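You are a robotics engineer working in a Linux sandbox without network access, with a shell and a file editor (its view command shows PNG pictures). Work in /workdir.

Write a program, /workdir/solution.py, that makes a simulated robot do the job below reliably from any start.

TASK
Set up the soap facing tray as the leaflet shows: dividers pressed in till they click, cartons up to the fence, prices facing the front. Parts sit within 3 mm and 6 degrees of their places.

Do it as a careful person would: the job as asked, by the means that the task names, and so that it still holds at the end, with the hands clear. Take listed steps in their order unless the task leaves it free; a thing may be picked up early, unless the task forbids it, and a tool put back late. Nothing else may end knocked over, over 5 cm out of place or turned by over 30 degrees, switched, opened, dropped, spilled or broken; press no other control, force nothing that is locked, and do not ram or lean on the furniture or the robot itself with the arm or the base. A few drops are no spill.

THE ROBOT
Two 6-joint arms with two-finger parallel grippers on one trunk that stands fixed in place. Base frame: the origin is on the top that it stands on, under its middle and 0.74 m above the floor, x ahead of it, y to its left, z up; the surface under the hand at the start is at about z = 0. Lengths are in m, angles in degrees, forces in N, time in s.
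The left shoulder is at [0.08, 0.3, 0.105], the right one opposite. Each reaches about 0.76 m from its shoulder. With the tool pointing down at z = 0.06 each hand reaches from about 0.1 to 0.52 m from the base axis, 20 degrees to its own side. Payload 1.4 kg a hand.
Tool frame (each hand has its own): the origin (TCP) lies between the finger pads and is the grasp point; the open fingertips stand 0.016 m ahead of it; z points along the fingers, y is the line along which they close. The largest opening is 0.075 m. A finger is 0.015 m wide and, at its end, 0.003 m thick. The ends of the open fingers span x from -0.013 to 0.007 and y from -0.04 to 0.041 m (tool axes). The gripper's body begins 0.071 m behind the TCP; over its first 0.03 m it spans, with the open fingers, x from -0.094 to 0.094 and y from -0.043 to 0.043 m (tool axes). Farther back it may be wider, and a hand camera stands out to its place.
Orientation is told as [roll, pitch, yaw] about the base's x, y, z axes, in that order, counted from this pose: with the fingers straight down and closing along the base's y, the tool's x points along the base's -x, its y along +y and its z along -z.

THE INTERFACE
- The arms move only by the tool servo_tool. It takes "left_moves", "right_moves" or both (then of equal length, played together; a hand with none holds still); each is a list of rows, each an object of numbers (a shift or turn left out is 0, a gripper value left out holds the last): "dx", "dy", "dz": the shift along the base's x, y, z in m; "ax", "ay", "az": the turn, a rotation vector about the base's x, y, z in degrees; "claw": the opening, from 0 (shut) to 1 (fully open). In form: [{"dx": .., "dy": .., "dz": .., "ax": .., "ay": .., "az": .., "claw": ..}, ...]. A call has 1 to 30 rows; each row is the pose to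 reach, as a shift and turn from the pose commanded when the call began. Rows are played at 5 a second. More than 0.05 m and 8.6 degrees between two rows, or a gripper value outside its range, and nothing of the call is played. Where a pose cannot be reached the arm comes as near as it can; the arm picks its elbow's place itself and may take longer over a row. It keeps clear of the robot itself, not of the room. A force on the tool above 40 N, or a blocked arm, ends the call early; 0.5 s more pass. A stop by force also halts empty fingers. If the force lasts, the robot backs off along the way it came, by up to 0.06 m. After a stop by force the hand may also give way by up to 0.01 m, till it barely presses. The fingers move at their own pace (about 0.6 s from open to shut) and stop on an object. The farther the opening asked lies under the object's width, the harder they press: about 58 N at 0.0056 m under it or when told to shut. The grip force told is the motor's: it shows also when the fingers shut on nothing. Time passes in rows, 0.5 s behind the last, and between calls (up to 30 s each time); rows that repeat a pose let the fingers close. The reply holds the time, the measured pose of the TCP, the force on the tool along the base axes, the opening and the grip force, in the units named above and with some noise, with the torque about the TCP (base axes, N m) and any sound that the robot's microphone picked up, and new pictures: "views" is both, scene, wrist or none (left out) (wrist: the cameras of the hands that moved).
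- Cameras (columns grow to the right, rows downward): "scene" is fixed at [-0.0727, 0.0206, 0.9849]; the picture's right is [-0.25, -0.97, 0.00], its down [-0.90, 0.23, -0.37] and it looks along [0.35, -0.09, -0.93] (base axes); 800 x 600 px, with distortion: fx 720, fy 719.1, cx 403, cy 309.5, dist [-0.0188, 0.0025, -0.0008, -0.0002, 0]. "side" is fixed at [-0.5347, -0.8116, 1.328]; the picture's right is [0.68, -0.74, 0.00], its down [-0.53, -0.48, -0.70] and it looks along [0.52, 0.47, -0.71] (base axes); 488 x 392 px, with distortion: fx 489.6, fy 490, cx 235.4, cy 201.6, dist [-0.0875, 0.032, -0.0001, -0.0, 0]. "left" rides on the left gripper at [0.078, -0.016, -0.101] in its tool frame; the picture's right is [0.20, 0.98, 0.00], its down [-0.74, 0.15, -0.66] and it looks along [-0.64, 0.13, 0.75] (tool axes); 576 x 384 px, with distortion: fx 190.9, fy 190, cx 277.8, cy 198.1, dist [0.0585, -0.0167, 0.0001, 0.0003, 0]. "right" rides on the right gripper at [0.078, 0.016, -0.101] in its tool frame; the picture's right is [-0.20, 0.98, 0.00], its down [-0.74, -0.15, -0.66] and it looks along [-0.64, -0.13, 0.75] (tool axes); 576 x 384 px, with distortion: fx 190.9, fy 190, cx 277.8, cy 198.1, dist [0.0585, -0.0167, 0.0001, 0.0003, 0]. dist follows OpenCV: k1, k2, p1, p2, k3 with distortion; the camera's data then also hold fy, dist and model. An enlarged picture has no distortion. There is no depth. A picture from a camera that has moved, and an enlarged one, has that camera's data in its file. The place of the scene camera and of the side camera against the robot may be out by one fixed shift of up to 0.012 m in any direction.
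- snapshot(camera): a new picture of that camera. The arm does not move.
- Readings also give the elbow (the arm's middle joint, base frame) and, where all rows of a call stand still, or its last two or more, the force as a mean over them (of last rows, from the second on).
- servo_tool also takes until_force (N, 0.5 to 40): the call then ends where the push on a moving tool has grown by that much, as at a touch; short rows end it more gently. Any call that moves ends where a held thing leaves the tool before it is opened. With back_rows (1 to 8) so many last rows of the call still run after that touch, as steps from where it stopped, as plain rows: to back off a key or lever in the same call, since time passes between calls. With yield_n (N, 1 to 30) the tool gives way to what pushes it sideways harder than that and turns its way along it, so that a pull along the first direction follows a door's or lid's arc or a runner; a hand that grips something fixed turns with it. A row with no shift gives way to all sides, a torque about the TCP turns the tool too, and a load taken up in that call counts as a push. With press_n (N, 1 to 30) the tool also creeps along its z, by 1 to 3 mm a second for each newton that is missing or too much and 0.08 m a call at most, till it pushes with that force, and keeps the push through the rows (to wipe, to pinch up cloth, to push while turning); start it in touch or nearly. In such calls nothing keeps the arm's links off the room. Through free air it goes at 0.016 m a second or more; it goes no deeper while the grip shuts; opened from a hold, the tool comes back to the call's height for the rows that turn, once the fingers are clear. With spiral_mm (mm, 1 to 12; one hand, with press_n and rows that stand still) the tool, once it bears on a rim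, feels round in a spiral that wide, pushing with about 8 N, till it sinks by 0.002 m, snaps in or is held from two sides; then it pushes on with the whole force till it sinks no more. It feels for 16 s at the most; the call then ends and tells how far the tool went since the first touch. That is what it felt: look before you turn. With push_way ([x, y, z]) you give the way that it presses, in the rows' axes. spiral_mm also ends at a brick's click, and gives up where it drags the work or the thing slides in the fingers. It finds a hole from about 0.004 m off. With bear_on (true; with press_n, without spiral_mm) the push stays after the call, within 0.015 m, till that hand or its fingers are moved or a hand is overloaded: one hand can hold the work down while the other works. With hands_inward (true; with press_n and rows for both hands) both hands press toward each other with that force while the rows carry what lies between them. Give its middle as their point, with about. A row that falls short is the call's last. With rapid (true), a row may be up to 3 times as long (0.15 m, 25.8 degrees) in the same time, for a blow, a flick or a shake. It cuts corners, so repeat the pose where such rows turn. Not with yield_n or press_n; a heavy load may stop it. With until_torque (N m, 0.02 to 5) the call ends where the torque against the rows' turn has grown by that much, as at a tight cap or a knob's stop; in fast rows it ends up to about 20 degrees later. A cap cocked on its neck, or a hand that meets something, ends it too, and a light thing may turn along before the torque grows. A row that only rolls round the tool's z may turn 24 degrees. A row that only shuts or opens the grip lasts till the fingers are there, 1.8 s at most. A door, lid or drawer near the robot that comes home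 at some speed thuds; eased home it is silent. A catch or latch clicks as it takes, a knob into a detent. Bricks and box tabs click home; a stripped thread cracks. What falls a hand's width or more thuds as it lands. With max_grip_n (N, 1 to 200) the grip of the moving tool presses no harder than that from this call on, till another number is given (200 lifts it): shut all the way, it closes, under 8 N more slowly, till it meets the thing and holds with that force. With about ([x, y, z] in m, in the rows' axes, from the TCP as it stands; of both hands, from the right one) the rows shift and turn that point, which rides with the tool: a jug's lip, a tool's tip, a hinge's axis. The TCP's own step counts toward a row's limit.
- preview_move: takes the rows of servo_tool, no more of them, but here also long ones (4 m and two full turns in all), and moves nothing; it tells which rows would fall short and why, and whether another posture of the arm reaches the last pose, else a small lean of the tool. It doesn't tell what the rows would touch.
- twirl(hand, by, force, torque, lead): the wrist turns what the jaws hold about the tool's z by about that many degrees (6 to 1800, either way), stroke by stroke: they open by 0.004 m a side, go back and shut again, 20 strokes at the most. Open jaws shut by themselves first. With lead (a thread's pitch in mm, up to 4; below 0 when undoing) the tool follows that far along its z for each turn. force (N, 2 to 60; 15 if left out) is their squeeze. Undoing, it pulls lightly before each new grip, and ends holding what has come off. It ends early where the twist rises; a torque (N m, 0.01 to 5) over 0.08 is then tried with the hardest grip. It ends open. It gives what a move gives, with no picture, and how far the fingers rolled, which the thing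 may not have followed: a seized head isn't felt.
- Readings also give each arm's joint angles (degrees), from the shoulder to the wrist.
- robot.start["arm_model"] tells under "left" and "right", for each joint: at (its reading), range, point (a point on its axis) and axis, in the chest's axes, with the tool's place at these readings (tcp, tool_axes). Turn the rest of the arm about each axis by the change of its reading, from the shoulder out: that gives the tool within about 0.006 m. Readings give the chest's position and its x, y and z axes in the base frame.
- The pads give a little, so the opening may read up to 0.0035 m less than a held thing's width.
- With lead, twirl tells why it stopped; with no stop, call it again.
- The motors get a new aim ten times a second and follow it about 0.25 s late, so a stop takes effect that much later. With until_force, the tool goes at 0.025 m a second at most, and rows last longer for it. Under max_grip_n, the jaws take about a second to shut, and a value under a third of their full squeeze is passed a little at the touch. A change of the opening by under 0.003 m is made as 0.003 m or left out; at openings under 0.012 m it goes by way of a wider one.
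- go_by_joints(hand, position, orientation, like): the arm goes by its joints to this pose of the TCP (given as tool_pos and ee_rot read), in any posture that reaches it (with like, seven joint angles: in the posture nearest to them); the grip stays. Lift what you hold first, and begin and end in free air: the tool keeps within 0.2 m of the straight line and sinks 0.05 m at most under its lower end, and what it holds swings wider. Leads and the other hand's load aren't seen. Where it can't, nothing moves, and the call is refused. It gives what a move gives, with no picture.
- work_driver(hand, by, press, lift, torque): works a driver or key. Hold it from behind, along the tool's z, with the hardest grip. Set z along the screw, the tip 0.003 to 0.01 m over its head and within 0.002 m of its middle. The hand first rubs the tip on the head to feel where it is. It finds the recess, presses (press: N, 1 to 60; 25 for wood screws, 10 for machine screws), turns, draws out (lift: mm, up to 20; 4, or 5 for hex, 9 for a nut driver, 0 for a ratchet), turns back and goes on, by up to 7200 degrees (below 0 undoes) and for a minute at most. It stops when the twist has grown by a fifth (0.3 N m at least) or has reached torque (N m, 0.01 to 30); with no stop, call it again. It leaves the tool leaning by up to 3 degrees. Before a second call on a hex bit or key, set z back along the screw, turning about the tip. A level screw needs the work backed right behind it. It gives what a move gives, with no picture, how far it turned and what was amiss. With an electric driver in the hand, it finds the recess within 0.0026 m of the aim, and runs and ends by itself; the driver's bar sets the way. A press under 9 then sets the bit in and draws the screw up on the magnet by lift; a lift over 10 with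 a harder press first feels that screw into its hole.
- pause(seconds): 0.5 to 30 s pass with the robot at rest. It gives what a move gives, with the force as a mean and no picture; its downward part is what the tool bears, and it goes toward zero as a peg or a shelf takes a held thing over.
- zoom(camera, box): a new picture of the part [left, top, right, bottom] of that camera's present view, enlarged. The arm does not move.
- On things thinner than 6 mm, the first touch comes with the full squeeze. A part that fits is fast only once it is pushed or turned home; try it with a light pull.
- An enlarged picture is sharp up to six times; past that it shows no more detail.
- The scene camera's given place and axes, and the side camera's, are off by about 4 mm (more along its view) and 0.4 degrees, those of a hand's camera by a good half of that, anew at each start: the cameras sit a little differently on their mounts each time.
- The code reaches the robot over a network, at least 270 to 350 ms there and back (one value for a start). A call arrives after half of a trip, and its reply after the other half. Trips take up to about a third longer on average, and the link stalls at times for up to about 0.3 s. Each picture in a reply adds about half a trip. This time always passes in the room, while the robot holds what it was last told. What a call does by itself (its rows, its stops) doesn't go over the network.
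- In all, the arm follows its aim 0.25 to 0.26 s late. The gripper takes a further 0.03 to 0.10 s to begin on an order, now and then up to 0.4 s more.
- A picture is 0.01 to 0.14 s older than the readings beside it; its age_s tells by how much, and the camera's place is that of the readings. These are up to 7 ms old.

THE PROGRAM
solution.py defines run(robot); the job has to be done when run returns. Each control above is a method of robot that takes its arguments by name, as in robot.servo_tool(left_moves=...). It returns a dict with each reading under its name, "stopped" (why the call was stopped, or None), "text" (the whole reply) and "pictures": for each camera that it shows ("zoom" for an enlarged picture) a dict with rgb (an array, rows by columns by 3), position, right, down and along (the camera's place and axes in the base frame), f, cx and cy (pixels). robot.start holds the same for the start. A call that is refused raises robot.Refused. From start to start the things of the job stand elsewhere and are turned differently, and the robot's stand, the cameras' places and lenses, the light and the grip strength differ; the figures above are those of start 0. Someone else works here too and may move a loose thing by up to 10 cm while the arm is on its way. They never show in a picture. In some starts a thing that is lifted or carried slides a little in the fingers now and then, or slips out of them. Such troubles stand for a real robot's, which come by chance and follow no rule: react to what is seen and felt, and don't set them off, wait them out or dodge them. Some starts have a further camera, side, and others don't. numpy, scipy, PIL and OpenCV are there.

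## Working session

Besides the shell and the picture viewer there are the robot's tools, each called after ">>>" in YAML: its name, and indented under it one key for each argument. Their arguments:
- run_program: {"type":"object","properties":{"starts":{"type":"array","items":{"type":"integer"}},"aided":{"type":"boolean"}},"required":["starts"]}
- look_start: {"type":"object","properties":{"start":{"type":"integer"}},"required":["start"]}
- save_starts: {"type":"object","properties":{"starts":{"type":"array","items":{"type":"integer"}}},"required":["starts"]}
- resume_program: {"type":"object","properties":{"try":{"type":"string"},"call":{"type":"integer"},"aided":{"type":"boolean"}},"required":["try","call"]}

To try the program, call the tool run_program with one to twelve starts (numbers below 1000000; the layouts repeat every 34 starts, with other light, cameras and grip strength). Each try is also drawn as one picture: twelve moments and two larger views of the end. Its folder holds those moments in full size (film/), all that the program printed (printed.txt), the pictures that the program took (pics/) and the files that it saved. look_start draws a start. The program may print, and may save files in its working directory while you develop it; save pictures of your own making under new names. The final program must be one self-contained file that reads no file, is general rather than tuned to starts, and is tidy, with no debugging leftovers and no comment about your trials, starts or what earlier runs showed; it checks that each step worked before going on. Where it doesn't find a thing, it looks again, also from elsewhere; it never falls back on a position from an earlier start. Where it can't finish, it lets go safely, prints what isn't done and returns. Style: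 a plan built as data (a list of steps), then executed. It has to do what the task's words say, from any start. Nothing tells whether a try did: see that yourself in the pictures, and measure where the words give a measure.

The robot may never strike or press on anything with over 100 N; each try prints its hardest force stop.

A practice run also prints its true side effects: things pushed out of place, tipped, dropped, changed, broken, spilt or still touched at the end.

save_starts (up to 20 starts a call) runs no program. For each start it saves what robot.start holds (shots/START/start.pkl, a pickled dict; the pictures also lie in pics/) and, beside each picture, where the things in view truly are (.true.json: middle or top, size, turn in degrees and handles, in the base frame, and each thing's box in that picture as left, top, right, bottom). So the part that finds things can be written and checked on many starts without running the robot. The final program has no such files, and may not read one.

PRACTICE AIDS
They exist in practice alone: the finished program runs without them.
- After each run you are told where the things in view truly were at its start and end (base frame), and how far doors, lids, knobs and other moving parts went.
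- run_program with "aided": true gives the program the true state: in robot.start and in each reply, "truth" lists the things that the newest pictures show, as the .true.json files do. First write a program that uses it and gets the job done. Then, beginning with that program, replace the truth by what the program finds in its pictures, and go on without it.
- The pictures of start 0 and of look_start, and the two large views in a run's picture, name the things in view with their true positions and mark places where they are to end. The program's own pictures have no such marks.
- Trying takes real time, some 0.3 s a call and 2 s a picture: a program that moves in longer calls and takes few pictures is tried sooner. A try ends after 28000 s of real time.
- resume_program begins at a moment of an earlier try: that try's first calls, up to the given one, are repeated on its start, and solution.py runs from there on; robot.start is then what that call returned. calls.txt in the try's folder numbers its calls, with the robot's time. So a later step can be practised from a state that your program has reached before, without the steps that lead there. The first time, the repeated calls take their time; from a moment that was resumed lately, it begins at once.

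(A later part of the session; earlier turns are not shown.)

```bash
cd /workdir; cat src/a_geom.py src/b_models.py
```

```text
from collections import Counter, namedtuple
from functools import cached_property, lru_cache
from itertools import combinations, product

import cv2
import numpy as np
from scipy.spatial import ConvexHull
from scipy.spatial.transform import Rotation

MM = 1e-3
DEG = np.pi / 180
X, Y, Z = np.eye(3)


# ---------------------------------------------------------------- frames

def unit(v):
    return v / np.maximum(np.linalg.norm(v, axis=-1, keepdims=True), 1e-12)


def cross(a, b):
    return a[..., [1, 2, 0]] * b[..., [2, 0, 1]] - a[..., [2, 0, 1]] * b[..., [1, 2, 0]]


def rot(v):
    return cv2.Rodrigues(np.asarray(v, float))[0]


def rotvec(R):
    return Rotation.from_matrix(R).as_rotvec()


def frame(R=None, p=(0, 0, 0)):
    T = np.eye(4)
    T[:3, 3] = p
    if R is not None:
        T[:3, :3] = R
    return T


def shift(x, y, z):
    return frame(None, (x, y, z))


def turn(axis, angle):
    return frame(rot(axis * angle))


def inv(T):
    return frame(T[:3, :3].T, -T[:3, :3].T @ T[:3, 3])


def apply(T, P):
    return np.asarray(P) @ T[:3, :3].T + T[:3, 3]


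def moved(T, d):
    """T shifted by d[:3] and turned about its own origin by d[3:], in the outer axes."""
    d = np.asarray(d, float)
    return frame(rot(d[3:]) @ T[:3, :3] if len(d) > 3 else T[:3, :3], T[:3, 3] + d[:3])


def lifted(T, heights):
    """Poses raised by each of the heights, which become the last axis before the matrix."""
    return T[..., None, :, :] + np.multiply.outer(heights, shift(0, 0, 1) - np.eye(4))


def gap(A, B):
    """The shift and turn that take A to B."""
    return np.r_[B[:3, 3] - A[:3, 3], rotvec(B[:3, :3] @ A[:3, :3].T)]


def heading(v):
    return np.arctan2(v[1], v[0])


def wrap(a):
    return (a + np.pi) % (2 * np.pi) - np.pi


def norm(v):
    return float(np.linalg.norm(v))


def tone(rgb):
    """Brightness and two chroma values, on a log scale: steps in them hardly depend on the light."""
    return np.log(np.asarray(rgb, np.float32) + 18) @ np.array(
        [[0.33, 1.1, 0.55], [0.34, -1.1, 0.55], [0.33, 0.0, -1.1]], np.float32)


# ---------------------------------------------------------------- shapes

class Solid:
    """A convex piece of a thing, from its corners in mm."""

    def __init__(self, corners, paint, sharp=True):
        corners = np.asarray(corners, float) * MM
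        hull = ConvexHull(corners)
        planes = []
        for e in hull.equations:
            if not any(np.abs(e - p).max() < 1e-6 for p in planes):
                planes.append(e)
        self.planes = np.array(planes)
        self.corners = corners[hull.vertices]
        self.paint = paint
        self.sharp = sharp
        on = np.abs(self.corners @ self.planes[:, :3].T + self.planes[:, 3]) < 1e-7
        self.edges = [(i, j) for i in range(len(on)) for j in range(i) if (on[i] & on[j]).sum() >= 2]


def box(x0, x1, y0, y1, z0, z1, paint, sharp=True):
    return Solid([(x, y, z) for x in (x0, x1) for y in (y0, y1) for z in (z0, z1)], paint, sharp)


def prism(profile, axis, lo, hi, paint):
    return Solid([np.insert(np.array(p, float), axis, t) for p in profile for t in (lo, hi)], paint)


class Shape:
    """A thing as a union of convex pieces, with points strung along their edges."""

    def __init__(self, solids, spacing=1.5 * MM):
        self.solids = solids
        self.corners = np.vstack([s.corners for s in solids])
        self.lo, self.hi = self.corners.min(0), self.corners.max(0)
        self.middle = np.mean([s.corners.mean(0) for s in solids if s.paint != "unknown"] or [self.lo], 0)
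        points, ways = [], []
        for s in solids:
            for i, j in s.edges:
                a, b = s.corners[i], s.corners[j]
                n = int(norm(b - a) / spacing)
                if s.sharp and n:
                    points.append(a + (np.arange(n)[:, None] + 0.5) / n * (b - a))
                    ways.append(np.tile(unit(b - a), (n, 1)))
        self.points = np.vstack(points) if points else np.zeros((0, 3))
        self.ways = np.vstack(ways) if points else np.zeros((0, 3))
        self.lines = np.repeat(np.arange(len(points)), [len(p) for p in points])


class Thing:
    """A shape somewhere, with the doubt about its place."""

    def __init__(self, name, pose, shape=None):
        self.name, self.pose, self.shape, self.doubt = name, pose, shape or SHAPES[name], 1.6 * MM

    @property
    def place(self):
        return self.pose[:3, 3]

    @property
    def kind(self):
        return self.name.split()[-1]

    @property
    def corners(self):
        return apply(self.pose, self.shape.corners)


def corners_of(things):
    return np.vstack([t.corners for t in things])

# ---------------------------------------------------------------- the kit (mm)

# Each paint's tone against the table's: on a level face, and on an upright one.
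PAINTS = {
    "table": ((0, 0, 0), (0, 0, 0)), "unknown": ((0, 0, 0), (0, 0, 0)), "finger": ((-1.3, -0.05, -0.2), (-1.3, -0.05, -0.2)),
    "plate": ((-0.01, -0.11, -0.26), (-0.6, -0.07, -0.17)), "black": ((-0.32, -0.1, -0.25), (-1.35, -0.09, -0.25)),
    "wood": ((-0.02, 0.1, 0.13), (-0.75, 0.22, 0.43)), "red": ((-0.06, 0.54, 0.15), (-1.0, 0.86, 0.5)),
    "blue": ((-0.12, -0.45, -0.79), (-0.77, -0.43, -0.91)), "white": ((0.41, -0.04, -0.15), (-0.05, 0.0, -0.04)),
    "pink": ((0.31, 0.13, -0.13), (-0.23, 0.31, 0.03)), "green": ((0.18, -0.27, -0.06), (-0.35, -0.26, 0.16)),
    "sheet": ((0, -0.06, -0.2), (0, -0.06, -0.2)),
    "yellow": ((0.25, 0.01, 0.22), (-0.32, 0.12, 0.76)), "label": ((0.41, -0.05, -0.16), (0.0, 0.0, -0.04))}
PAINT_NUMBER = {name: k for k, name in enumerate(PAINTS)}
PAINT_TONE = np.array(list(PAINTS.values()))

LANES = {"pink": -70, "green": 0, "yellow": 70}
SOCKETS = (-105, -35, 35, 105)
FENCE_Y = -49.4
SIDES = (-1, 1)


def rounded(half, z0, z1, r):
    """The outline of a plate with round upper corners."""
    arc = np.linspace(0, np.pi / 2, 5)
    return [(s * (half - r + r * np.cos(t)), z1 - r + r * np.sin(t)) for s in SIDES for t in arc] + [(-half, z0), (half, z0)]


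def cheek(middle, side, top):
    """The section of one wall of a slot, with its lead-in."""
    return [(middle + side * a, z) for a, z in ((2.4, 10), (2.4, top - 2.4), (3.85, top), (6.4, top), (6.4, 10))]


def tray_shape():
    solids = [box(-124.6, 124.6, -61.7, 67.1, 0, 10, "plate"), box(-122.9, 122.9, -67.2, -61.7, 1, 9.6, "red"),
              box(-111.85, 111.85, 51.05, 60.3, 10, 24.1, "black")]
    solids += [box(x + s * 13.75, x + s * 20.65, -43.4, 51.05, 10, 14.05, "black") for x in LANES.values() for s in SIDES]
    for x in SOCKETS:
        solids += [prism(cheek(x, s, 24.1), 1, *span, "black") for s in SIDES for span in ((32.75, 51.05), (-43.9, -27.4))]
        solids.append(box(x - 6.4, x + 6.4, -46.4, -44.2, 10, 22.05, "black"))
    for s in SIDES:
        solids += [prism(cheek(FENCE_Y, t, 31.9), 0, s * 112.45, s * 120.55, "black") for t in SIDES]
        end_wall = [(s * x, z) for x, z in ((120.55, 10), (120.55, 29.4), (122, 31.9), (124.6, 31.9), (124.6, 10))]
        solids.append(prism(end_wall, 1, FENCE_Y - 6.4, FENCE_Y + 6.4, "black"))
        solids.append(box(s * 112.45, s * 120.55, FENCE_Y - 2.4, FENCE_Y + 2.4, 10, 15, "black"))
    return Shape(solids)


def ticket_shape(paint):
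    legs = [prism([(s * y, z) for y, z in ((2.4, 0), (5.2, 0), (5.2, -15.25), (3.9, -15.25), (2.4, -12.5))], 0, -24, 24, paint)
            for s in SIDES]
    return Shape([box(-24, 24, -5.2, 5.2, 0, 15.25, paint), box(-20, 20, -5.4, -5.2, -9.5, 9.5, "label")] + legs)


def carton_shape(paint):
    """A box with a printed band on its broad faces and a bar code low on its narrow ones."""
    return Shape([box(-25, 25, -15, 15, -36, 36, paint), box(-24.9, 24.9, -15.05, 15.05, -20, 14, "unknown", False),
                  box(-25.05, 25.05, -12, 12, -34, -15, "unknown", False)])


def leaflet_shape():
    """The leaning sheet on its foot, with the coloured blocks of its lowest drawings."""
    def patch(x0, x1, h0, h1, paint, proud):
        return prism([(h * 0.44 + d, h * 0.9) for h in (h0, h1) for d in (-proud, 2)], 0, x0, x1, paint)

    solids = [prism([(0, 0), (130, 266), (210, 0)], 0, -218, 218, "unknown"), patch(47, 166, 56, 73, "black", 0.5)]
    for k, paint in enumerate(("red", "green", "yellow")):
        solids.append(patch(62 + 33 * k, 84 + 33 * k, 22, 52, paint, 0.5))
        solids.append(patch(-142 + 30 * k, -120 + 30 * k, 50 - 8 * k, 72 - 8 * k, paint, 0.5))
    return Shape(solids)


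RACK_SLOTS = (-60, -20, 20, 60)
SHEETS = [Shape([prism([(0, 0), (130, 266), (131, 266), (1, 0)], 0, -218, 218, paint)]) for paint in ("white", "sheet", "plate")]
SHAPES = {
    "tray": tray_shape(), "leaflet": leaflet_shape(),
    "rack": Shape([box(-80, 80, -55, 55, 0, 10, "wood")]
                  + [box(x + s * 3, x + s * 9.5, -43, 43, 10, 24, "wood") for x in RACK_SLOTS for s in SIDES]),
    "stand": Shape([box(-70, 70, -20, 20, 0, 10, "wood")] + [box(-58, 58, s * 3.5, s * 9.8, 10, 18, "wood") for s in SIDES]),
    "rail": Shape([box(-114.6, 114.6, -19.9, 19.9, 0, 10, "wood"), box(-110, 110, -2, 2, 10, 30, "wood")]),
    "divider": Shape([prism(rounded(46, -23, 23, 14), 0, -2, 2, "white")]),
    "fence": Shape([box(-120, 120, -2, 2, -12.5, 12.5, "red")]),
    "sled": Shape([box(-13, 13, -57, 57, -27, -24, "blue"), box(-13, 13, -57, -54, -24, -16.7, "blue"),
                   box(-13, 13, 52, 57, -24, -19.3, "blue"), prism(rounded(21, -19.3, 27, 7), 1, 52, 57, "blue")]),
    **{f"{paint} ticket": ticket_shape(paint) for paint in LANES},
    **{f"{paint} carton": carton_shape(paint) for paint in LANES}}


def finger_solids(side, opening, bulk):
    """Three slabs, from the tip up. With bulk 1 they enclose the finger, with 0 they follow its outline."""
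    levels = ((16, 5.5, -6, 0, 2.85, 3), (-8, 6.3, -24.7 - 5 * bulk, 0.05, 6.2, 7.5),
              (-32, 8, -45.7 - 8 * bulk, 2.3, 14, 17), (-50, 8, -73 - 22 * bulk, 3, 21.6, 32))
    rings = [[(x, side * (opening / 2 / MM + y), z) for x, outer in ((front, 1), (back, 0.8 + 0.2 * bulk))
              for y in (inner, inner + outer * ((thick if bulk else thin) - inner))]
             for z, front, back, inner, thin, thick in levels]
    return [Solid(rings[k] + rings[k + 1], "finger") for k in range(3)]


def body_solids(camera_y, opening):
    """The gripper's body, its wrist, and the camera on its stalk."""
    wide = max(50, opening / 2 / MM + 33)
    ring = [(-46 + 44 * np.cos(t), 44 * np.sin(t)) for t in np.arange(8) * np.pi / 4]
    stalk = [(x, y + s * 11, z + t * 13) for x, y, z in ((-20, 0, -128), (70, camera_y, -113)) for s in SIDES for t in SIDES]
    return [box(-95, 7, -wide, wide, -90, -52, "unknown", False), prism(ring, 2, -215, -90, "unknown"),
            box(62, 95, camera_y - 17, camera_y + 17, -124, -88, "unknown"), Solid(stalk, "unknown")]


@lru_cache(maxsize=None)
def hand_shape(sign, opening_mm):
    opening = opening_mm * MM
    return Shape([s for side in SIDES for s in finger_solids(side, opening, 1)] + body_solids(-16 * sign, opening))
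```

```bash
cd /workdir; cat src/c_fit.py
```

```text
# ---------------------------------------------------------------- pictures

class View:
    """A picture without distortion, in log colours, with its camera's pose."""

    def __init__(self, picture):
        rgb = picture["rgb"]
        self.f, self.c = float(picture["f"]), np.array([picture["cx"], picture["cy"]], float)
        if "dist" in picture:
            lens = np.array([[self.f, 0, self.c[0]], [0, picture["fy"], self.c[1]], [0, 0, 1]])
            plain = np.array([[self.f, 0, self.c[0]], [0, self.f, self.c[1]], [0, 0, 1]])
            maps = cv2.initUndistortRectifyMap(lens, np.array(picture["dist"], float), None, plain,
                                               rgb.shape[1::-1], cv2.CV_32FC1)
            rgb = cv2.remap(rgb, *maps, cv2.INTER_CUBIC, borderMode=cv2.BORDER_REPLICATE)
        self.rgb = rgb
        self.size = np.array(rgb.shape[1::-1])
        self.soft = cv2.GaussianBlur(rgb.astype(np.float32), (0, 0), 0.7)
        axes = np.array([picture["right"], picture["down"], picture["along"]], float).T
        u, _, vt = np.linalg.svd(axes)
        self.given = frame(u @ vt, picture["position"])
        self.pose = self.given

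    def from_above(self):
        """What the camera would show of this view if it looked straight down."""
        above = View({"rgb": np.zeros((720, 720, 3), np.uint8), "f": 170, "cx": 360, "cy": 360,
                      "right": -Y, "down": -X, "along": -Z, "position": self.pose[:3, 3]})
        uv, ahead = self.project(self.pose[:3, 3] + above.rays(np.indices((720, 720))[::-1].transpose(1, 2, 0)))
        above.soft = np.maximum(self.colours(uv), 1) * (self.inside(uv) & (ahead > 0))[..., None]
        above.rgb = above.soft.astype(np.uint8)
        return above

    def project(self, P):
        C = (np.asarray(P) - self.pose[:3, 3]) @ self.pose[:3, :3]
        return self.f * C[..., :2] / np.maximum(C[..., 2:], 1e-3) + self.c, C[..., 2]

    def rays(self, uv):
        xy = (uv - self.c) / self.f
        return np.concatenate([xy, np.ones_like(xy[..., :1])], -1) @ self.pose[:3, :3].T

    def at_height(self, uv, z):
        d = self.rays(np.asarray(uv, float))
        return self.pose[:3, 3] + d * (z - self.pose[2, 3]) / d[..., 2:]

    def inside(self, uv, margin=2):
        return ((uv > margin) & (uv < self.size - 1 - margin)).all(-1)

    def colours(self, uv):
        flat = uv.reshape(-1, 2).astype(np.float32)
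        flat = np.resize(flat, (len(flat) // 1024 + 1, 1024, 2))
        out = cv2.remap(self.soft, flat, None, cv2.INTER_LINEAR, borderMode=cv2.BORDER_REPLICATE)
        return out.reshape(-1, 3)[:uv.size // 2].reshape(uv.shape[:-1] + (3,))


class Camera:
    """Takes pictures and enlarged parts of them. `locate` tells the camera's true pose, given a picture or none."""

    def __init__(self, call, name, picture, locate):
        self.call, self.name, self.locate = call, name, locate
        self.whole, self.bend, self.kept = View(picture), picture["dist"][:2] if "dist" in picture else (0, 0), []

    def view(self, picture):
        view = View(picture)
        view.pose = self.locate(view)
        return view

    def shot(self):
        self.kept = []
        return self.view(self.call("snapshot", camera=self.name)["pictures"][self.name])

    def close_up(self, points, most=3.5, anew=False):
        """An enlarged picture that shows the points, as far as the camera does. Earlier ones serve until the next shot."""
        whole = self.whole
        whole.pose = self.locate(None)
        uv, ahead = whole.project(points)
        r2 = np.minimum((((uv - whole.c) / whole.f) ** 2).sum(1, keepdims=True), 3)
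        uv = np.clip(whole.c + (uv - whole.c) * (1 + self.bend[0] * r2 + self.bend[1] * r2 ** 2), 0, whole.size - 1)
        lo, hi = uv.min(0), uv.max(0)
        size = np.rint(whole.size * np.clip(((hi - lo + 30) / whole.size).max(), 1 / most, 1))
        self.kept = [] if anew else self.kept
        for corner, span, view in self.kept:
            if span[0] < 1.3 * size[0] and (corner <= np.maximum(lo - 10, 0)).all() and (corner + span >= np.minimum(hi + 10, whole.size)).all():
                view.pose = whole.pose
                return view
        corner = np.clip(np.rint((lo + hi - size) / 2), 0, whole.size - size)
        reply = self.call("zoom", camera=self.name, box=[int(v) for v in (*corner, *(corner + size))])
        self.kept.append((corner, size, self.view(reply["pictures"]["zoom"])))
        return self.kept[-1][2]


def cast(view, things, uv):
    """For each pixel: the depth, the thing's number, the paint and the normal of what is seen there."""
    eye, d = view.pose[:3, 3], view.rays(uv)
    depth = np.where(d[:, 2] < -1e-6, -eye[2] / np.minimum(d[:, 2], -1e-6), 9.0)
    owner, paint = np.full(len(uv), -1), np.zeros(len(uv), int)
    normal = np.tile(Z, (len(uv), 1))
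    order = np.argsort(uv[:, 0])
    us, vs = uv[order, 0], uv[order, 1]
    for k, thing in enumerate(things):
        R = thing.pose[:3, :3]
        local_eye = (eye - thing.pose[:3, 3]) @ R
        spots, ahead = view.project(apply(thing.pose, thing.shape.corners))
        first = 0
        for s in thing.shape.solids:
            part = slice(first, first + len(s.corners))
            first = part.stop
            if ahead[part].max() < 0.005:
                continue
            lo, hi = spots[part].min(0), spots[part].max(0)
            a, b = np.searchsorted(us, (lo[0], hi[0]))
            idx = order[a:b][(vs[a:b] >= lo[1]) & (vs[a:b] <= hi[1])]
            if not len(idx):
                continue
            normals = s.planes[:, :3] @ R.T
            rate = d[idx] @ normals.T
            t = -(s.planes[:, :3] @ local_eye + s.planes[:, 3]) / np.where(np.abs(rate) < 1e-9, 1e-9, rate)
            enter = np.where(rate < 0, t, -9.0)
            near, far = enter.max(1), np.where(rate >= 0, t, 9.0).min(1)
            hit = (near < far) & (near > 0) & (near < depth[idx])
            idx = idx[hit]
            depth[idx], owner[idx], paint[idx] = near[hit], k, PAINT_NUMBER[s.paint]
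            normal[idx] = normals[enter[hit].argmax(1)]
    return depth, owner, paint, normal


def expected_tone(paint, normal):
    level = np.clip(normal[:, 2:], 0, 1)
    return PAINT_TONE[paint, 0] * level + PAINT_TONE[paint, 1] * (1 - level)


class Edges:
    """The points on the things' edges that should show in a view, and the colour step across each."""

    def __init__(self, view, things, chosen, pitch=4.0):
        P, W, who, line = [np.zeros((0, 3))], [np.zeros((0, 3))], [np.zeros(0, int)], [np.zeros(0, int)]
        for k, thing in enumerate(things):
            if thing in chosen:
                P.append(apply(thing.pose, thing.shape.points))
                W.append(thing.shape.ways @ thing.pose[:3, :3].T)
                who.append(np.full(len(P[-1]), k))
                line.append(thing.shape.lines + 10000 * k)
        P, W, who, line = np.vstack(P), np.vstack(W), np.concatenate(who), np.concatenate(line)
        uv, z = view.project(P)
        along = view.project(P + 1.5 * MM * W)[0] - uv
        length = np.linalg.norm(along, axis=1)
        keep = view.inside(uv, 3) & (z > 0.02) & (np.arange(len(P)) * 0.618034 % 1 < length / pitch)
        P, uv, z, who, line, along = P[keep], uv[keep], z[keep], who[keep], line[keep], unit(along[keep])
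        n = along[:, ::-1] * (1, -1)
        both = [v.reshape((2, len(P)) + v.shape[1:]) for v in cast(view, things, np.vstack([uv + 0.4 * n, uv - 0.4 * n]))]
        depth, owner, paint, normal = both
        near = np.abs(depth - z) < 4 * z / view.f
        step = expected_tone(paint[0], normal[0]) - expected_tone(paint[1], normal[1])
        same = paint[0] == paint[1]
        shaded = ~same & (normal[..., 2] < 0.7).any(0)
        step[shaded, 0] /= 1 + 2 * np.linalg.norm(step[shaded, 1:], axis=1)
        keep = ((owner == who) & near).any(0) & (depth > z - 6 * z / view.f).all(0)
        keep &= (np.linalg.norm(step, axis=1) > 0.14) & (paint != PAINT_NUMBER["unknown"]).all(0)
        self.view, self.P, self.uv, self.z, self.n, self.who = view, P[keep], uv[keep], z[keep], n[keep], who[keep]
        self.size = np.linalg.norm(step[keep], axis=1)
        self.step = unit(step[keep]).astype(np.float32)
        self.trust = np.where(same[keep], 0.5, 1.0)
        self.first = np.diff(line[keep], prepend=-1) > 0

    def pull(self):
        """How many pixels each point moves across its edge, per metre that it moves in space."""
        v = self.view
        g = np.c_[self.n * v.f, -(self.n * (self.uv - v.c)).sum(1)] / self.z[:, None]
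        return g @ v.pose[:3, :3].T

    def profile(self, reach):
        """How well the picture shows the expected step at each whole pixel across the edge. Highlights are paler."""
        offsets = np.arange(-reach - 1, reach + 2)
        spots = self.uv[:, None] + offsets[:, None] * self.n[:, None]
        along = self.n[:, None, ::-1] * (1.2, -1.2)
        rgb = (self.view.colours(spots) + self.view.colours(spots + along) + self.view.colours(spots - along)) / 3
        t = tone(rgb)
        change = t[:, 2:] - t[:, :-2]
        vivid = np.clip((252 - np.maximum(rgb[:, 2:], rgb[:, :-2]).max(2, keepdims=True)) / 35, 0.3, 1)
        match = np.maximum((change * unit(self.step[:, None] * vivid ** np.float32((0, 1, 1)))).sum(2), 0)
        match *= (match / np.maximum(np.linalg.norm(change, axis=2), 1e-6)) ** 2
        match *= self.view.inside(spots[:, 1:-1], 1)
        return match, np.linalg.norm(rgb[:, 2:] - rgb[:, :-2], axis=2)


class Freedom:
    """Lets things or views move together: the spreads (or covariance) of three shifts and three turns in a frame."""

    def __init__(self, members, where, spread):
        self.members, self.where = list(members), where
        spread = np.asarray(spread, float)
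        self.spread = np.linalg.cholesky(spread + 1e-13 * np.eye(6)) if spread.ndim == 2 else np.diag(spread + 1e-7)
        self.value = np.zeros(6)

    @property
    def change(self):
        return self.spread @ self.value

    def motion(self):
        return self.where @ frame(rot(self.change[3:]), self.change[:3]) @ inv(self.where)

    def columns(self, edges, things):
        sign = np.array([t in self.members for t in things], float)[edges.who] - (edges.view in self.members)
        g, R = edges.pull() * sign[:, None], self.where[:3, :3]
        return np.c_[g @ R, cross(edges.P - apply(self.where, self.change[:3]), g) @ R] @ self.spread


class Fit:
    """Moves the freedoms (inner ones first) until the chosen things' edges lie on those in the views."""

    def __init__(self, views, things, chosen, freedoms, tries=0, pitch=4.0, reach=None):
        self.views, self.things, self.chosen, self.freedoms = views, things, chosen, freedoms
        self.before = {member: member.pose for f in freedoms for member in f.members}
        self.rng = np.random.default_rng(0)
        self.found, self.count, self.score, self.cover = {}, {}, 0.0, np.eye(6 * len(freedoms))
        if not self.expect(pitch * 1.5):
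            return
        reach = reach or int(np.clip(2.6 * np.percentile(np.linalg.norm(self.J, axis=1), 85) + 1, 4, 45))
        self.measure(reach)
        self.settle(self.search(tries, reach))
        for last, r in enumerate((min(reach, 5), 3)):
            if not self.expect(pitch):
                return
            self.measure(r)
            self.settle(self.value, widths=(1.2, 0.8) if last else (2.0, 1.3, 1.0))
        self.judge()

    @property
    def value(self):
        return np.concatenate([f.value for f in self.freedoms])

    def expect(self, pitch):
        """Lists the edge points that should show; tells whether there are enough."""
        self.edges = [e for e in (Edges(v, self.things, self.chosen, pitch) for v in self.views) if len(e.P)]
        if sum(len(e.P) for e in self.edges) < 8:
            return False
        self.J = np.vstack([np.hstack([f.columns(e, self.things) for f in self.freedoms]) for e in self.edges])
        return True

    def measure(self, reach):
        """Finds the likeliest steps within so many pixels of each edge point."""
        profiles = [e.profile(reach + 1) for e in self.edges]
        match, slope = (np.vstack(v) for v in zip(*profiles))
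        self.trust = np.concatenate([e.trust for e in self.edges])
        self.who = np.concatenate([e.who for e in self.edges])
        self.firsts = np.flatnonzero(np.concatenate([e.first for e in self.edges]))
        self.firmness = np.concatenate([1 / (0.3 ** 2 + (0.15 * MM * e.view.f / e.z[e.first]) ** 2) for e in self.edges])
        size = np.concatenate([e.size for e in self.edges])
        mid = match[:, 1:-1]
        peak = (mid >= match[:, :-2]) & (mid > match[:, 2:])
        strength = mid / np.minimum(0.04 + 0.12 * size, 0.2)[:, None]
        self.weight = np.where(peak, strength ** 3 / (1 + strength ** 3), 0) * (0.5 + 0.5 * mid / (mid.max(1, keepdims=True) + 1e-6))
        slope = np.where((slope[:, 1:-1] > slope[:, :-2] * 0.7) & (slope[:, 1:-1] > slope[:, 2:] * 0.7), 1, 0)[..., None] * np.stack(
            [slope[:, :-2], slope[:, 1:-1], slope[:, 2:]], -1)
        bend = np.maximum(2 * slope[..., 1] - slope[..., 0] - slope[..., 2], 1e-6)
        self.spot = np.arange(-reach, reach + 1) + np.clip(0.5 * (slope[..., 2] - slope[..., 0]) / bend, -0.9, 0.9)
        best = np.argsort(-self.weight, axis=1)[:, :max(3, reach // 3)]
        self.peaks = np.take_along_axis(self.spot, best, 1), np.take_along_axis(self.weight, best, 1)

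    def improve(self, value, start, width):
        """One step towards the edges that lie within about `width` pixels; gives the new value and its score.

        The points of one edge share an error, so a long edge counts for little more than a short one."""
        spot, weight = self.peaks
        off = spot - (self.J @ (value - start))[:, None]
        near = weight * np.exp(-0.5 * (off / width) ** 2)
        total = near.sum(1)
        gain = self.trust * total / (total + 0.15) / (1.2 * width) ** 2
        rows = np.c_[self.J, (near * off).sum(1) / (total + 1e-9)]
        sums = np.add.reduceat(rows * gain[:, None], self.firsts)
        normal = rows.T @ (rows * gain[:, None]) - sums.T @ (sums / (self.firmness + np.add.reduceat(gain, self.firsts))[:, None])
        self.cover = normal[:-1, :-1] + np.eye(len(value))
        step = np.linalg.solve(self.cover, normal[:-1, -1] - value)
        self.near = near.max(1)
        return value + step, float(self.trust @ self.near) - 1.0 * float(value @ value)

    def search(self, tries, reach):
        """Starts from several places within the spreads, and keeps the one that ends best."""
        start = self.value
        seeds = [start]
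        if tries:
            draws = self.rng.normal(size=(60 * tries, len(start)))
            rows = self.rng.permutation(len(self.J))[:300]
            blur = max(1.5, reach / 7)
            spot, weight = (v[rows] for v in self.peaks)
            grid = np.arange(-reach, reach + 1)
            table = (weight[..., None] * np.exp(-0.5 * ((spot[..., None] - grid) / blur) ** 2)).max(1)
            table = np.pad(table * self.trust[rows, None], ((0, 0), (1, 1)))
            cells = np.clip(np.rint(draws @ self.J[rows].T).astype(int) + reach + 1, 0, 2 * reach + 2)
            seeds += list(start + draws[np.argsort(-table[np.arange(len(rows)), cells].sum(1))[:tries]])
        results = []
        for k, value in enumerate(seeds):
            width = reach / 2.5 if k == 0 else max(2.5, reach / 5)
            while width > 1.3:
                value, score = self.improve(value, start, width)
                width *= 0.8
            for _ in range(2):
                value, score = self.improve(value, start, 1.3)
            results.append((score, k, value))
        if tries:
            value = start
            for width in (2.0, 1.6, 1.3, 1.3):
                value, score = self.improve(value, start, width)
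            results.append((score, -1, value))
        return max(results, key=lambda r: r[0])[2]

    def settle(self, value, widths=(1.3,)):
        start = self.value
        for width in widths:
            for _ in range(2):
                value, self.score = self.improve(value, start, width)
        self.undo()
        for k, f in enumerate(self.freedoms):
            f.value = value[6 * k:6 * k + 6]
            for member in f.members:
                member.pose = f.motion() @ member.pose

    def undo(self):
        for member, pose in self.before.items():
            member.pose = pose

    def judge(self):
        for k in set(self.who):
            mine = self.who == k
            self.count[self.things[k]] = int(mine.sum())
            self.found[self.things[k]] = float(np.average(self.near[mine] > 0.2, weights=self.trust[mine]))

    def share(self, *things):
        """The share of the things' expected edge points that were found."""
        count = sum(self.count.get(t, 0) for t in things)
        return sum(self.found[t] * self.count[t] for t in things if t in self.count) / count if count >= 12 else 0.0

    def doubt(self, freedom):
        """The covariance that is left of a freedom's shifts and turns."""
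        k = 6 * self.freedoms.index(freedom)
        return freedom.spread @ np.linalg.inv(self.cover)[k:k + 6, k:k + 6] @ freedom.spread.T
```

```bash
cd /workdir; cat src/d_kin.py src/e_find.py
```

```text
# ---------------------------------------------------------------- arm geometry

TOOL_DOWN = np.diag([-1.0, 1.0, -1.0])


def signed_angle(a, b, axis):
    return np.arctan2(cross(a, b) @ axis, b @ a - (a @ axis) * (b @ axis))


def turns(axis, angles):
    """Rotation matrices about one axis."""
    K, angles = cross(np.eye(3), axis), np.asarray(angles)[..., None, None]
    return np.eye(3) + np.sin(angles) * K + (1 - np.cos(angles)) * (K @ K)


class Chain:
    """An arm's joints: a turntable, three parallel pitch joints, and a wrist of two crossing joints."""

    def __init__(self, start, side):
        model = start["arm_model"][side]
        chest = frame(np.array(start["chest axes"], float).T, start["chest position"])
        self.used = [k for k, (lo, hi) in enumerate(model["range"]) if hi > lo]
        self.at = np.array(model["at"])[self.used] * DEG
        self.lo, self.hi = np.array(model["range"])[self.used].T * DEG
        self.points = apply(chest, np.array(model["point"])[self.used])
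        self.axes = unit(np.array(model["axis"])[self.used] @ chest[:3, :3].T)
        u, _, vt = np.linalg.svd(np.array(model["tool_axes"], float).T)
        self.tool = chest @ frame(u @ vt, model["tcp"])
        self.ahead = unit(cross(self.axes[1], Z))
        wrist = self.points[5] + self.axes[5] * ((self.points[4] - self.points[5]) @ self.axes[5])
        self.wrist = apply(inv(self.tool), wrist)
        self.flat = [complex((p - self.points[0]) @ self.ahead, p[2]) for p in (*self.points[1:4], wrist)]
        straight = self.at[2] + np.angle((self.flat[2] - self.flat[1]) / (self.flat[1] - self.flat[0]))
        self.least, self.most = self.lo.copy(), self.hi.copy()
        self.least[2], self.least[4], self.most[4] = straight + 10 * DEG, 15 * DEG, 165 * DEG

    def forward(self, q):
        """The tool's pose, and a point and the axis of each joint; for one posture or many."""
        q = np.asarray(q)
        R, p, points, axes = np.broadcast_to(np.eye(3), q.shape[:-1] + (3, 3)), np.zeros(q.shape[:-1] + (3,)), [], []
        for k, (point, axis) in enumerate(zip(self.points, self.axes)):
            points.append(R @ point + p)
            axes.append(R @ axis)
            R = R @ turns(axis, q[..., k] - self.at[k])
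            p = points[-1] - R @ point
        T = np.zeros(q.shape[:-1] + (4, 4))
        T[..., :3, :3], T[..., :3, 3], T[..., 3, 3] = R, p, 1
        return T @ self.tool, np.stack(points, -2), np.stack(axes, -2)

    def pose(self, q):
        return self.forward(q)[0]

    def jacobian(self, q):
        T, points, axes = self.forward(q)
        return np.c_[cross(axes, T[:3, 3] - points), axes].T

    def solve(self, T):
        """The joint angles for tool poses, with the elbow up. Out of reach, the arm is straight."""
        wrist = T[..., :3, :3] @ self.wrist + T[..., :3, 3] - self.points[0] * (1, 1, 0)
        swing = wrap(np.arctan2(wrist[..., 1], wrist[..., 0]) - heading(self.ahead))
        R = turns(Z, -swing) @ T[..., :3, :3]
        side, z0 = self.axes[1], self.tool[:3, 2]
        pitch = signed_angle(z0, R[..., 2], side)
        shoulder, elbow, knuckle, centre = self.flat
        reach = np.hypot(wrist[..., 0], wrist[..., 1]) + 1j * wrist[..., 2] + (knuckle - centre) * np.exp(-1j * pitch) - shoulder
        a, b, d = abs(elbow - shoulder), abs(knuckle - elbow), np.abs(reach)
        upper = a * reach / d * np.exp(1j * np.arccos(np.clip((a * a + d * d - b * b) / (2 * a * d), -1, 1)))
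        first, second = -np.angle(upper / (elbow - shoulder)), -np.angle((reach - upper) / (knuckle - elbow))
        R = turns(side, -pitch) @ R
        lean = signed_angle(z0, R[..., 2], self.axes[4])
        roll = signed_angle(self.tool[:3, 0], (turns(self.axes[4], -lean) @ R)[..., 0], self.axes[5])
        q = self.at + np.stack([swing * self.axes[0, 2], first, second - first, pitch - second, lean, roll], -1)
        middle = (self.lo + self.hi) / 2
        return middle + wrap(q - middle)

    def margin(self, q):
        """How far the nearest joint is from the end of its useful range."""
        return np.minimum(q - self.least, self.most - q).min(-1)


def link_solid(a, b, radius):
    """An eight-sided bar from a to b."""
    along = unit(b - a)
    side = unit(cross(along, Z + 0.01 * X))
    ring = [radius * (np.cos(t) * side + np.sin(t) * cross(along, side)) for t in np.arange(8) * np.pi / 4]
    return Solid([(p + r) / MM for p in (a - 0.7 * radius * along, b + 0.7 * radius * along) for r in ring], "unknown", False)


def arm_shape(chain, q):
    """The arm's links, from its foot to its wrist, in the base frame."""
    _, points, _ = chain.forward(q)
    bends = [points[0] * (1, 1, 0), *points[1:4]]
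    return Shape([link_solid(a, b, r) for a, b, r in zip(bends, bends[1:], (0.06, 0.055, 0.055))])

# ---------------------------------------------------------------- finding things by their colours

# Tones relative to the table's: paint, mean, spread.
SWATCHES = [
    ("table", (0, 0, 0), (0.15, 0.025, 0.045)), ("table", (-0.55, 0.02, 0.04), (0.3, 0.035, 0.07)),
    ("plate", (-0.1, -0.11, -0.26), (0.25, 0.04, 0.06)), ("plate", (-1.1, -0.1, -0.26), (0.5, 0.05, 0.08)),
    ("wood", (-0.05, 0.11, 0.16), (0.22, 0.035, 0.07)), ("wood", (-0.9, 0.23, 0.42), (0.35, 0.06, 0.13)),
    ("red", (-0.1, 0.42, 0.08), (0.25, 0.12, 0.1)), ("red", (-1.0, 0.8, 0.5), (0.35, 0.25, 0.2)),
    ("blue", (-0.3, -0.47, -0.85), (0.3, 0.12, 0.2)), ("blue", (-1.0, -0.42, -1.0), (0.35, 0.12, 0.22)),
    ("white", (0.36, -0.04, -0.13), (0.12, 0.03, 0.06)),
    ("pink", (0.29, 0.14, -0.13), (0.14, 0.05, 0.05)), ("pink", (-0.3, 0.25, 0.0), (0.3, 0.08, 0.08)),
    ("green", (0.12, -0.3, -0.05), (0.18, 0.08, 0.06)), ("green", (-0.45, -0.25, 0.1), (0.3, 0.1, 0.1)),
    ("yellow", (0.3, -0.01, 0.12), (0.1, 0.025, 0.06)),
    ("yellow", (0.2, 0.02, 0.36), (0.15, 0.03, 0.14)), ("yellow", (-0.35, 0.08, 0.58), (0.3, 0.05, 0.2))]
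WORK_AREA = np.array([[0.03, -0.66], [0.72, 0.66]])


def pixel_grid(lo, hi, step):
    return np.mgrid[lo[0]:hi[0]:step, lo[1]:hi[1]:step].reshape(2, -1).T.astype(float)


def outline(view, thing, grow=0):
    """A mask of the pixels that the thing covers."""
    mask = np.zeros(view.size[::-1], np.uint8)
    for solid in thing.shape.solids:
        uv, ahead = view.project(apply(thing.pose, solid.corners))
        if ahead.min() > 0.01:
            cv2.fillConvexPoly(mask, cv2.convexHull(np.rint(uv * 16).astype(np.int32)), 1, cv2.LINE_8, 4)
    return cv2.dilate(mask, np.ones((2 * grow + 1,) * 2, np.uint8)) > 0


def telling(paint, normal):
    """Where the colour tells something: white in shade looks like the table."""
    return (paint != PAINT_NUMBER["unknown"]) & ((paint != PAINT_NUMBER["white"]) | (normal[:, 2] > 0.7))


class Survey:
    """How much each pixel of a view looks like each paint."""

    def __init__(self, view, known):
        self.view = view
        ground = view.at_height(pixel_grid((0, 0), view.size, 1), 0.02)[:, :2].reshape(*view.size, 2).swapaxes(0, 1)
        self.open = ((ground > WORK_AREA[0]) & (ground < WORK_AREA[1])).all(2) & view.rgb.any(2)
        self.hidden = ~view.rgb.any(2)
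        for thing in known:
            self.claim(thing)
        tones = tone(view.soft)
        middle = tones[self.open & (ground[..., 0] < 0.55) & (np.abs(ground[..., 1]) < 0.35 + abs(view.pose[1, 3]))][::7]
        for _ in range(2):
            middle = middle[np.abs(middle - np.median(middle, 0))[:, 1:].max(1) < 0.08]
        tones -= np.median(middle, 0)
        coarse = cv2.resize(tones, None, fx=0.125, fy=0.125, interpolation=cv2.INTER_NEAREST)
        bare = self.classify(coarse)["table"][..., None] ** 2
        blur = 0.045 * view.f / view.pose[2, 3] / 8
        light = cv2.GaussianBlur(coarse * bare, (0, 0), blur) / (cv2.GaussianBlur(bare, (0, 0), blur)[..., None] + 0.05)
        self.maps = self.classify(tones - cv2.resize(light * np.float32((0.5, 1, 1)), tuple(view.size)))
        m = self.maps
        m.update(black=m["plate"], label=m["white"] + m["plate"], pink=m["pink"] + 0.7 * m["red"],
                 red=m["red"] + 0.6 * m["pink"], wood=m["wood"] + 0.6 * m["red"] + 0.2 * m["yellow"])
        bare = cv2.erode((self.open & (m["table"] > 0.7)).astype(np.uint8), np.ones((9, 9), np.uint8))
        count, patches, sizes, _ = cv2.connectedComponentsWithStats(bare)
        if count > 1:
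            wide = np.isin(patches, 1 + np.flatnonzero(sizes[1:, 4] > 0.008 * sizes[1:, 4].max()))
            top = cv2.fillConvexPoly(np.zeros_like(bare), cv2.convexHull(cv2.findNonZero(wide.astype(np.uint8))), 1)
            self.open &= cv2.dilate(top, np.ones((15, 15), np.uint8)) > 0

    @staticmethod
    def classify(tones):
        likeness = {}
        for paint, mean, spread in SWATCHES:
            miss = cv2.transform(np.square((tones - np.float32(mean)) / np.float32(spread)), np.ones((1, 3), np.float32))
            likeness[paint] = likeness.get(paint, 0) + 1 / np.square(np.square(1 + miss / 6))
        total = sum(likeness.values()) + np.float32(1e-3)
        return {paint: v / total for paint, v in likeness.items()}

    def claim(self, thing):
        """Takes the pixels of a known thing out of the search."""
        mask = outline(self.view, thing, 1)
        self.open &= ~mask
        self.hidden |= mask

    def evidence(self, blur):
        """For each paint's number, its map with the claimed pixels taken out."""
        stack = np.zeros((len(PAINTS),) + self.open.shape, np.float32)
        for paint, seen in self.maps.items():
            stack[PAINT_NUMBER[paint]] = cv2.GaussianBlur(np.where(self.open, seen, np.float32(0.25) * self.hidden), (0, 0), blur)
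        return stack

    def seeds(self, paint, area, most):
        """The middles of the patches of a paint that could be a thing with that area seen from above."""
        size = np.sqrt(area) * self.view.f / self.view.pose[2, 3]
        seen = self.maps[paint] * self.open
        dense = cv2.GaussianBlur(seen, (0, 0), 0.35 * size) - 0.8 * cv2.blur(seen, (int(2.5 * size),) * 2)
        rows, columns = np.nonzero((dense == cv2.dilate(dense, np.ones((int(0.8 * size) | 1,) * 2))) & (dense > 0.03))
        return np.c_[columns, rows][np.argsort(-dense[rows, columns])[:most]].astype(float)

    def contrast(self, shape, pose, paint, stack, shifts):
        """For each shift in pixels: how much more of its paints there is on the shape than round it. And its area."""
        view = self.view
        corners = cv2.convexHull(view.project(apply(pose, shape.corners))[0].astype(np.float32))[:, 0]
        rim = 0.007 * view.f / view.pose[2, 3]
        step = max(1.0, np.sqrt((cv2.contourArea(corners) + rim * cv2.arcLength(corners, True)) / 450))
        uv = pixel_grid(corners.min(0) - rim, corners.max(0) + rim, step)
        uv += (np.arange(len(uv))[:, None] * (0.618, 0.382) % 1 - 0.5) * step
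        outward = unit(np.roll(corners, -1, 0) - corners)[:, ::-1] * (1, -1)
        uv = uv[(uv @ outward.T - (corners * outward).sum(1)).max(1) < rim]
        _, owner, paints, normal = cast(view, [Thing("", pose, shape)], uv)
        inside, ring = (owner == 0) & telling(paints, normal), owner < 0
        if inside.sum() < 5:
            return np.zeros(len(shifts)), 0.0
        weight = inside * np.maximum(np.bincount(paints, inside)[paints], 1) ** -0.3
        weight = weight / weight.sum() - 0.7 * ring / max(ring.sum(), 1)
        paints[ring] = PAINT_NUMBER[paint]
        u, v = (np.clip(np.rint(uv[:, k]).astype(int) + shifts[:, k, None], 0, view.size[k] - 1) for k in (0, 1))
        return stack[paints, v, u] @ weight, (owner == 0).sum() * step ** 2

    def match(self, shape, paint, rests, seed, stack, turns, stray=None):
        """The pose near a pixel in which the shape stands out best, and its contrast there."""
        view = self.view

        def best_of(seed, reach, poses):
            shifts = pixel_grid((-reach,) * 2, (reach + 0.1,) * 2, max(1.0, reach / 9)).round().astype(int)
            results = []
            for pose in poses:
                middle = apply(pose, shape.middle)
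                values, area = self.contrast(shape, moved(pose, view.at_height(seed, middle[2]) - middle), paint, stack, shifts)
                spot = seed + shifts[values.argmax()]
                results.append((values.max() * area ** 0.25, values.max(), spot, moved(pose, view.at_height(spot, middle[2]) - middle)))
            return max(results, key=lambda r: r[0])

        reach = (stray or 0.3 * norm(shape.hi - shape.lo)) * view.f / view.pose[2, 3]
        _, value, spot, pose = best_of(seed, reach, [turn(Z, yaw) @ rest for rest in rests for yaw in turns])
        if value > 0.1:
            nudges = np.linspace(-0.6, 0.6, 7) * (turns[1] - turns[0])
            _, value, spot, pose = best_of(spot, max(2, reach // 6), [turn(Z, a) @ pose for a in nudges])
        return pose, float(value)

    def agreement(self, thing, things):
        """The share of the thing's pixels that have its colours, and the share of it that is in view."""
        corners = self.view.project(thing.corners)[0]
        lo, hi = np.maximum(corners.min(0), 0), np.minimum(corners.max(0), self.view.size - 1)
        if (hi - lo).min() < 2:
            return 0.0, 0.0
        uv = np.floor(pixel_grid(lo, hi, max(1.0, np.sqrt((hi - lo).prod() / 2500))))
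        uv = uv[cast(self.view, [thing], uv)[1] == 0]
        _, owner, paint, normal = cast(self.view, [thing] + [t for t in things if t is not thing], uv)
        keep = (owner == 0) & telling(paint, normal)
        if keep.sum() < 5:
            return 0.0, 0.0
        u, v = uv[keep].astype(int).T
        names = list(PAINTS)
        right = sum(self.maps[names[k]][v, u][paint[keep] == k].sum() for k in set(paint[keep]))
        return float(right / keep.sum()), float((owner == 0).mean())


class Clutter:
    """A map of how tall unknown things on the table may be, from what a view shows that is neither table nor kit."""

    CELL, TALLEST = 0.008, 0.12

    def __init__(self, survey=None):
        self.corner = WORK_AREA[0] - 0.1
        self.height = np.zeros(np.ceil((WORK_AREA[1] + 0.1 - self.corner) / self.CELL).astype(int))
        if survey:
            view = survey.view
            odd = cv2.morphologyEx(((survey.maps["table"] < 0.15) & ~survey.hidden).astype(np.uint8), cv2.MORPH_OPEN, np.ones((7, 7), np.uint8))
            odd = cv2.morphologyEx(odd, cv2.MORPH_CLOSE, np.ones((9, 9), np.uint8))
            cells = np.indices(self.height.shape).transpose(1, 2, 0) * self.CELL + self.corner
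            standing = np.ones(self.height.shape, bool)
            for z in np.arange(0.005, self.TALLEST, 0.01):
                uv = view.project(np.dstack([cells, np.full(self.height.shape, z)]))[0]
                u, v = np.clip(np.rint(uv).astype(int), 0, view.size - 1).transpose(2, 0, 1)
                standing &= (odd[v, u] > 0) & view.inside(uv)
                self.height += 0.01 * standing
        self.away = cv2.distanceTransform((self.height == 0).astype(np.uint8), cv2.DIST_L2, 3).clip(0, 100) * self.CELL
        self.height = cv2.dilate(self.height, np.ones((3, 3)))

    def cells(self, points):
        cells = np.clip(np.rint((points[..., :2] - self.corner) / self.CELL).astype(int), 0, np.array(self.height.shape) - 1)
        return cells[..., 0], cells[..., 1]

    def distance(self, points):
        return self.away[self.cells(points)]

    def price(self, points):
        """What it costs to put each set of points where something may be."""
        height = self.height[self.cells(points)]
        return np.minimum(60 * ((height - points[..., 2]) * (height > 0)).max(-1, initial=0), 3)
```

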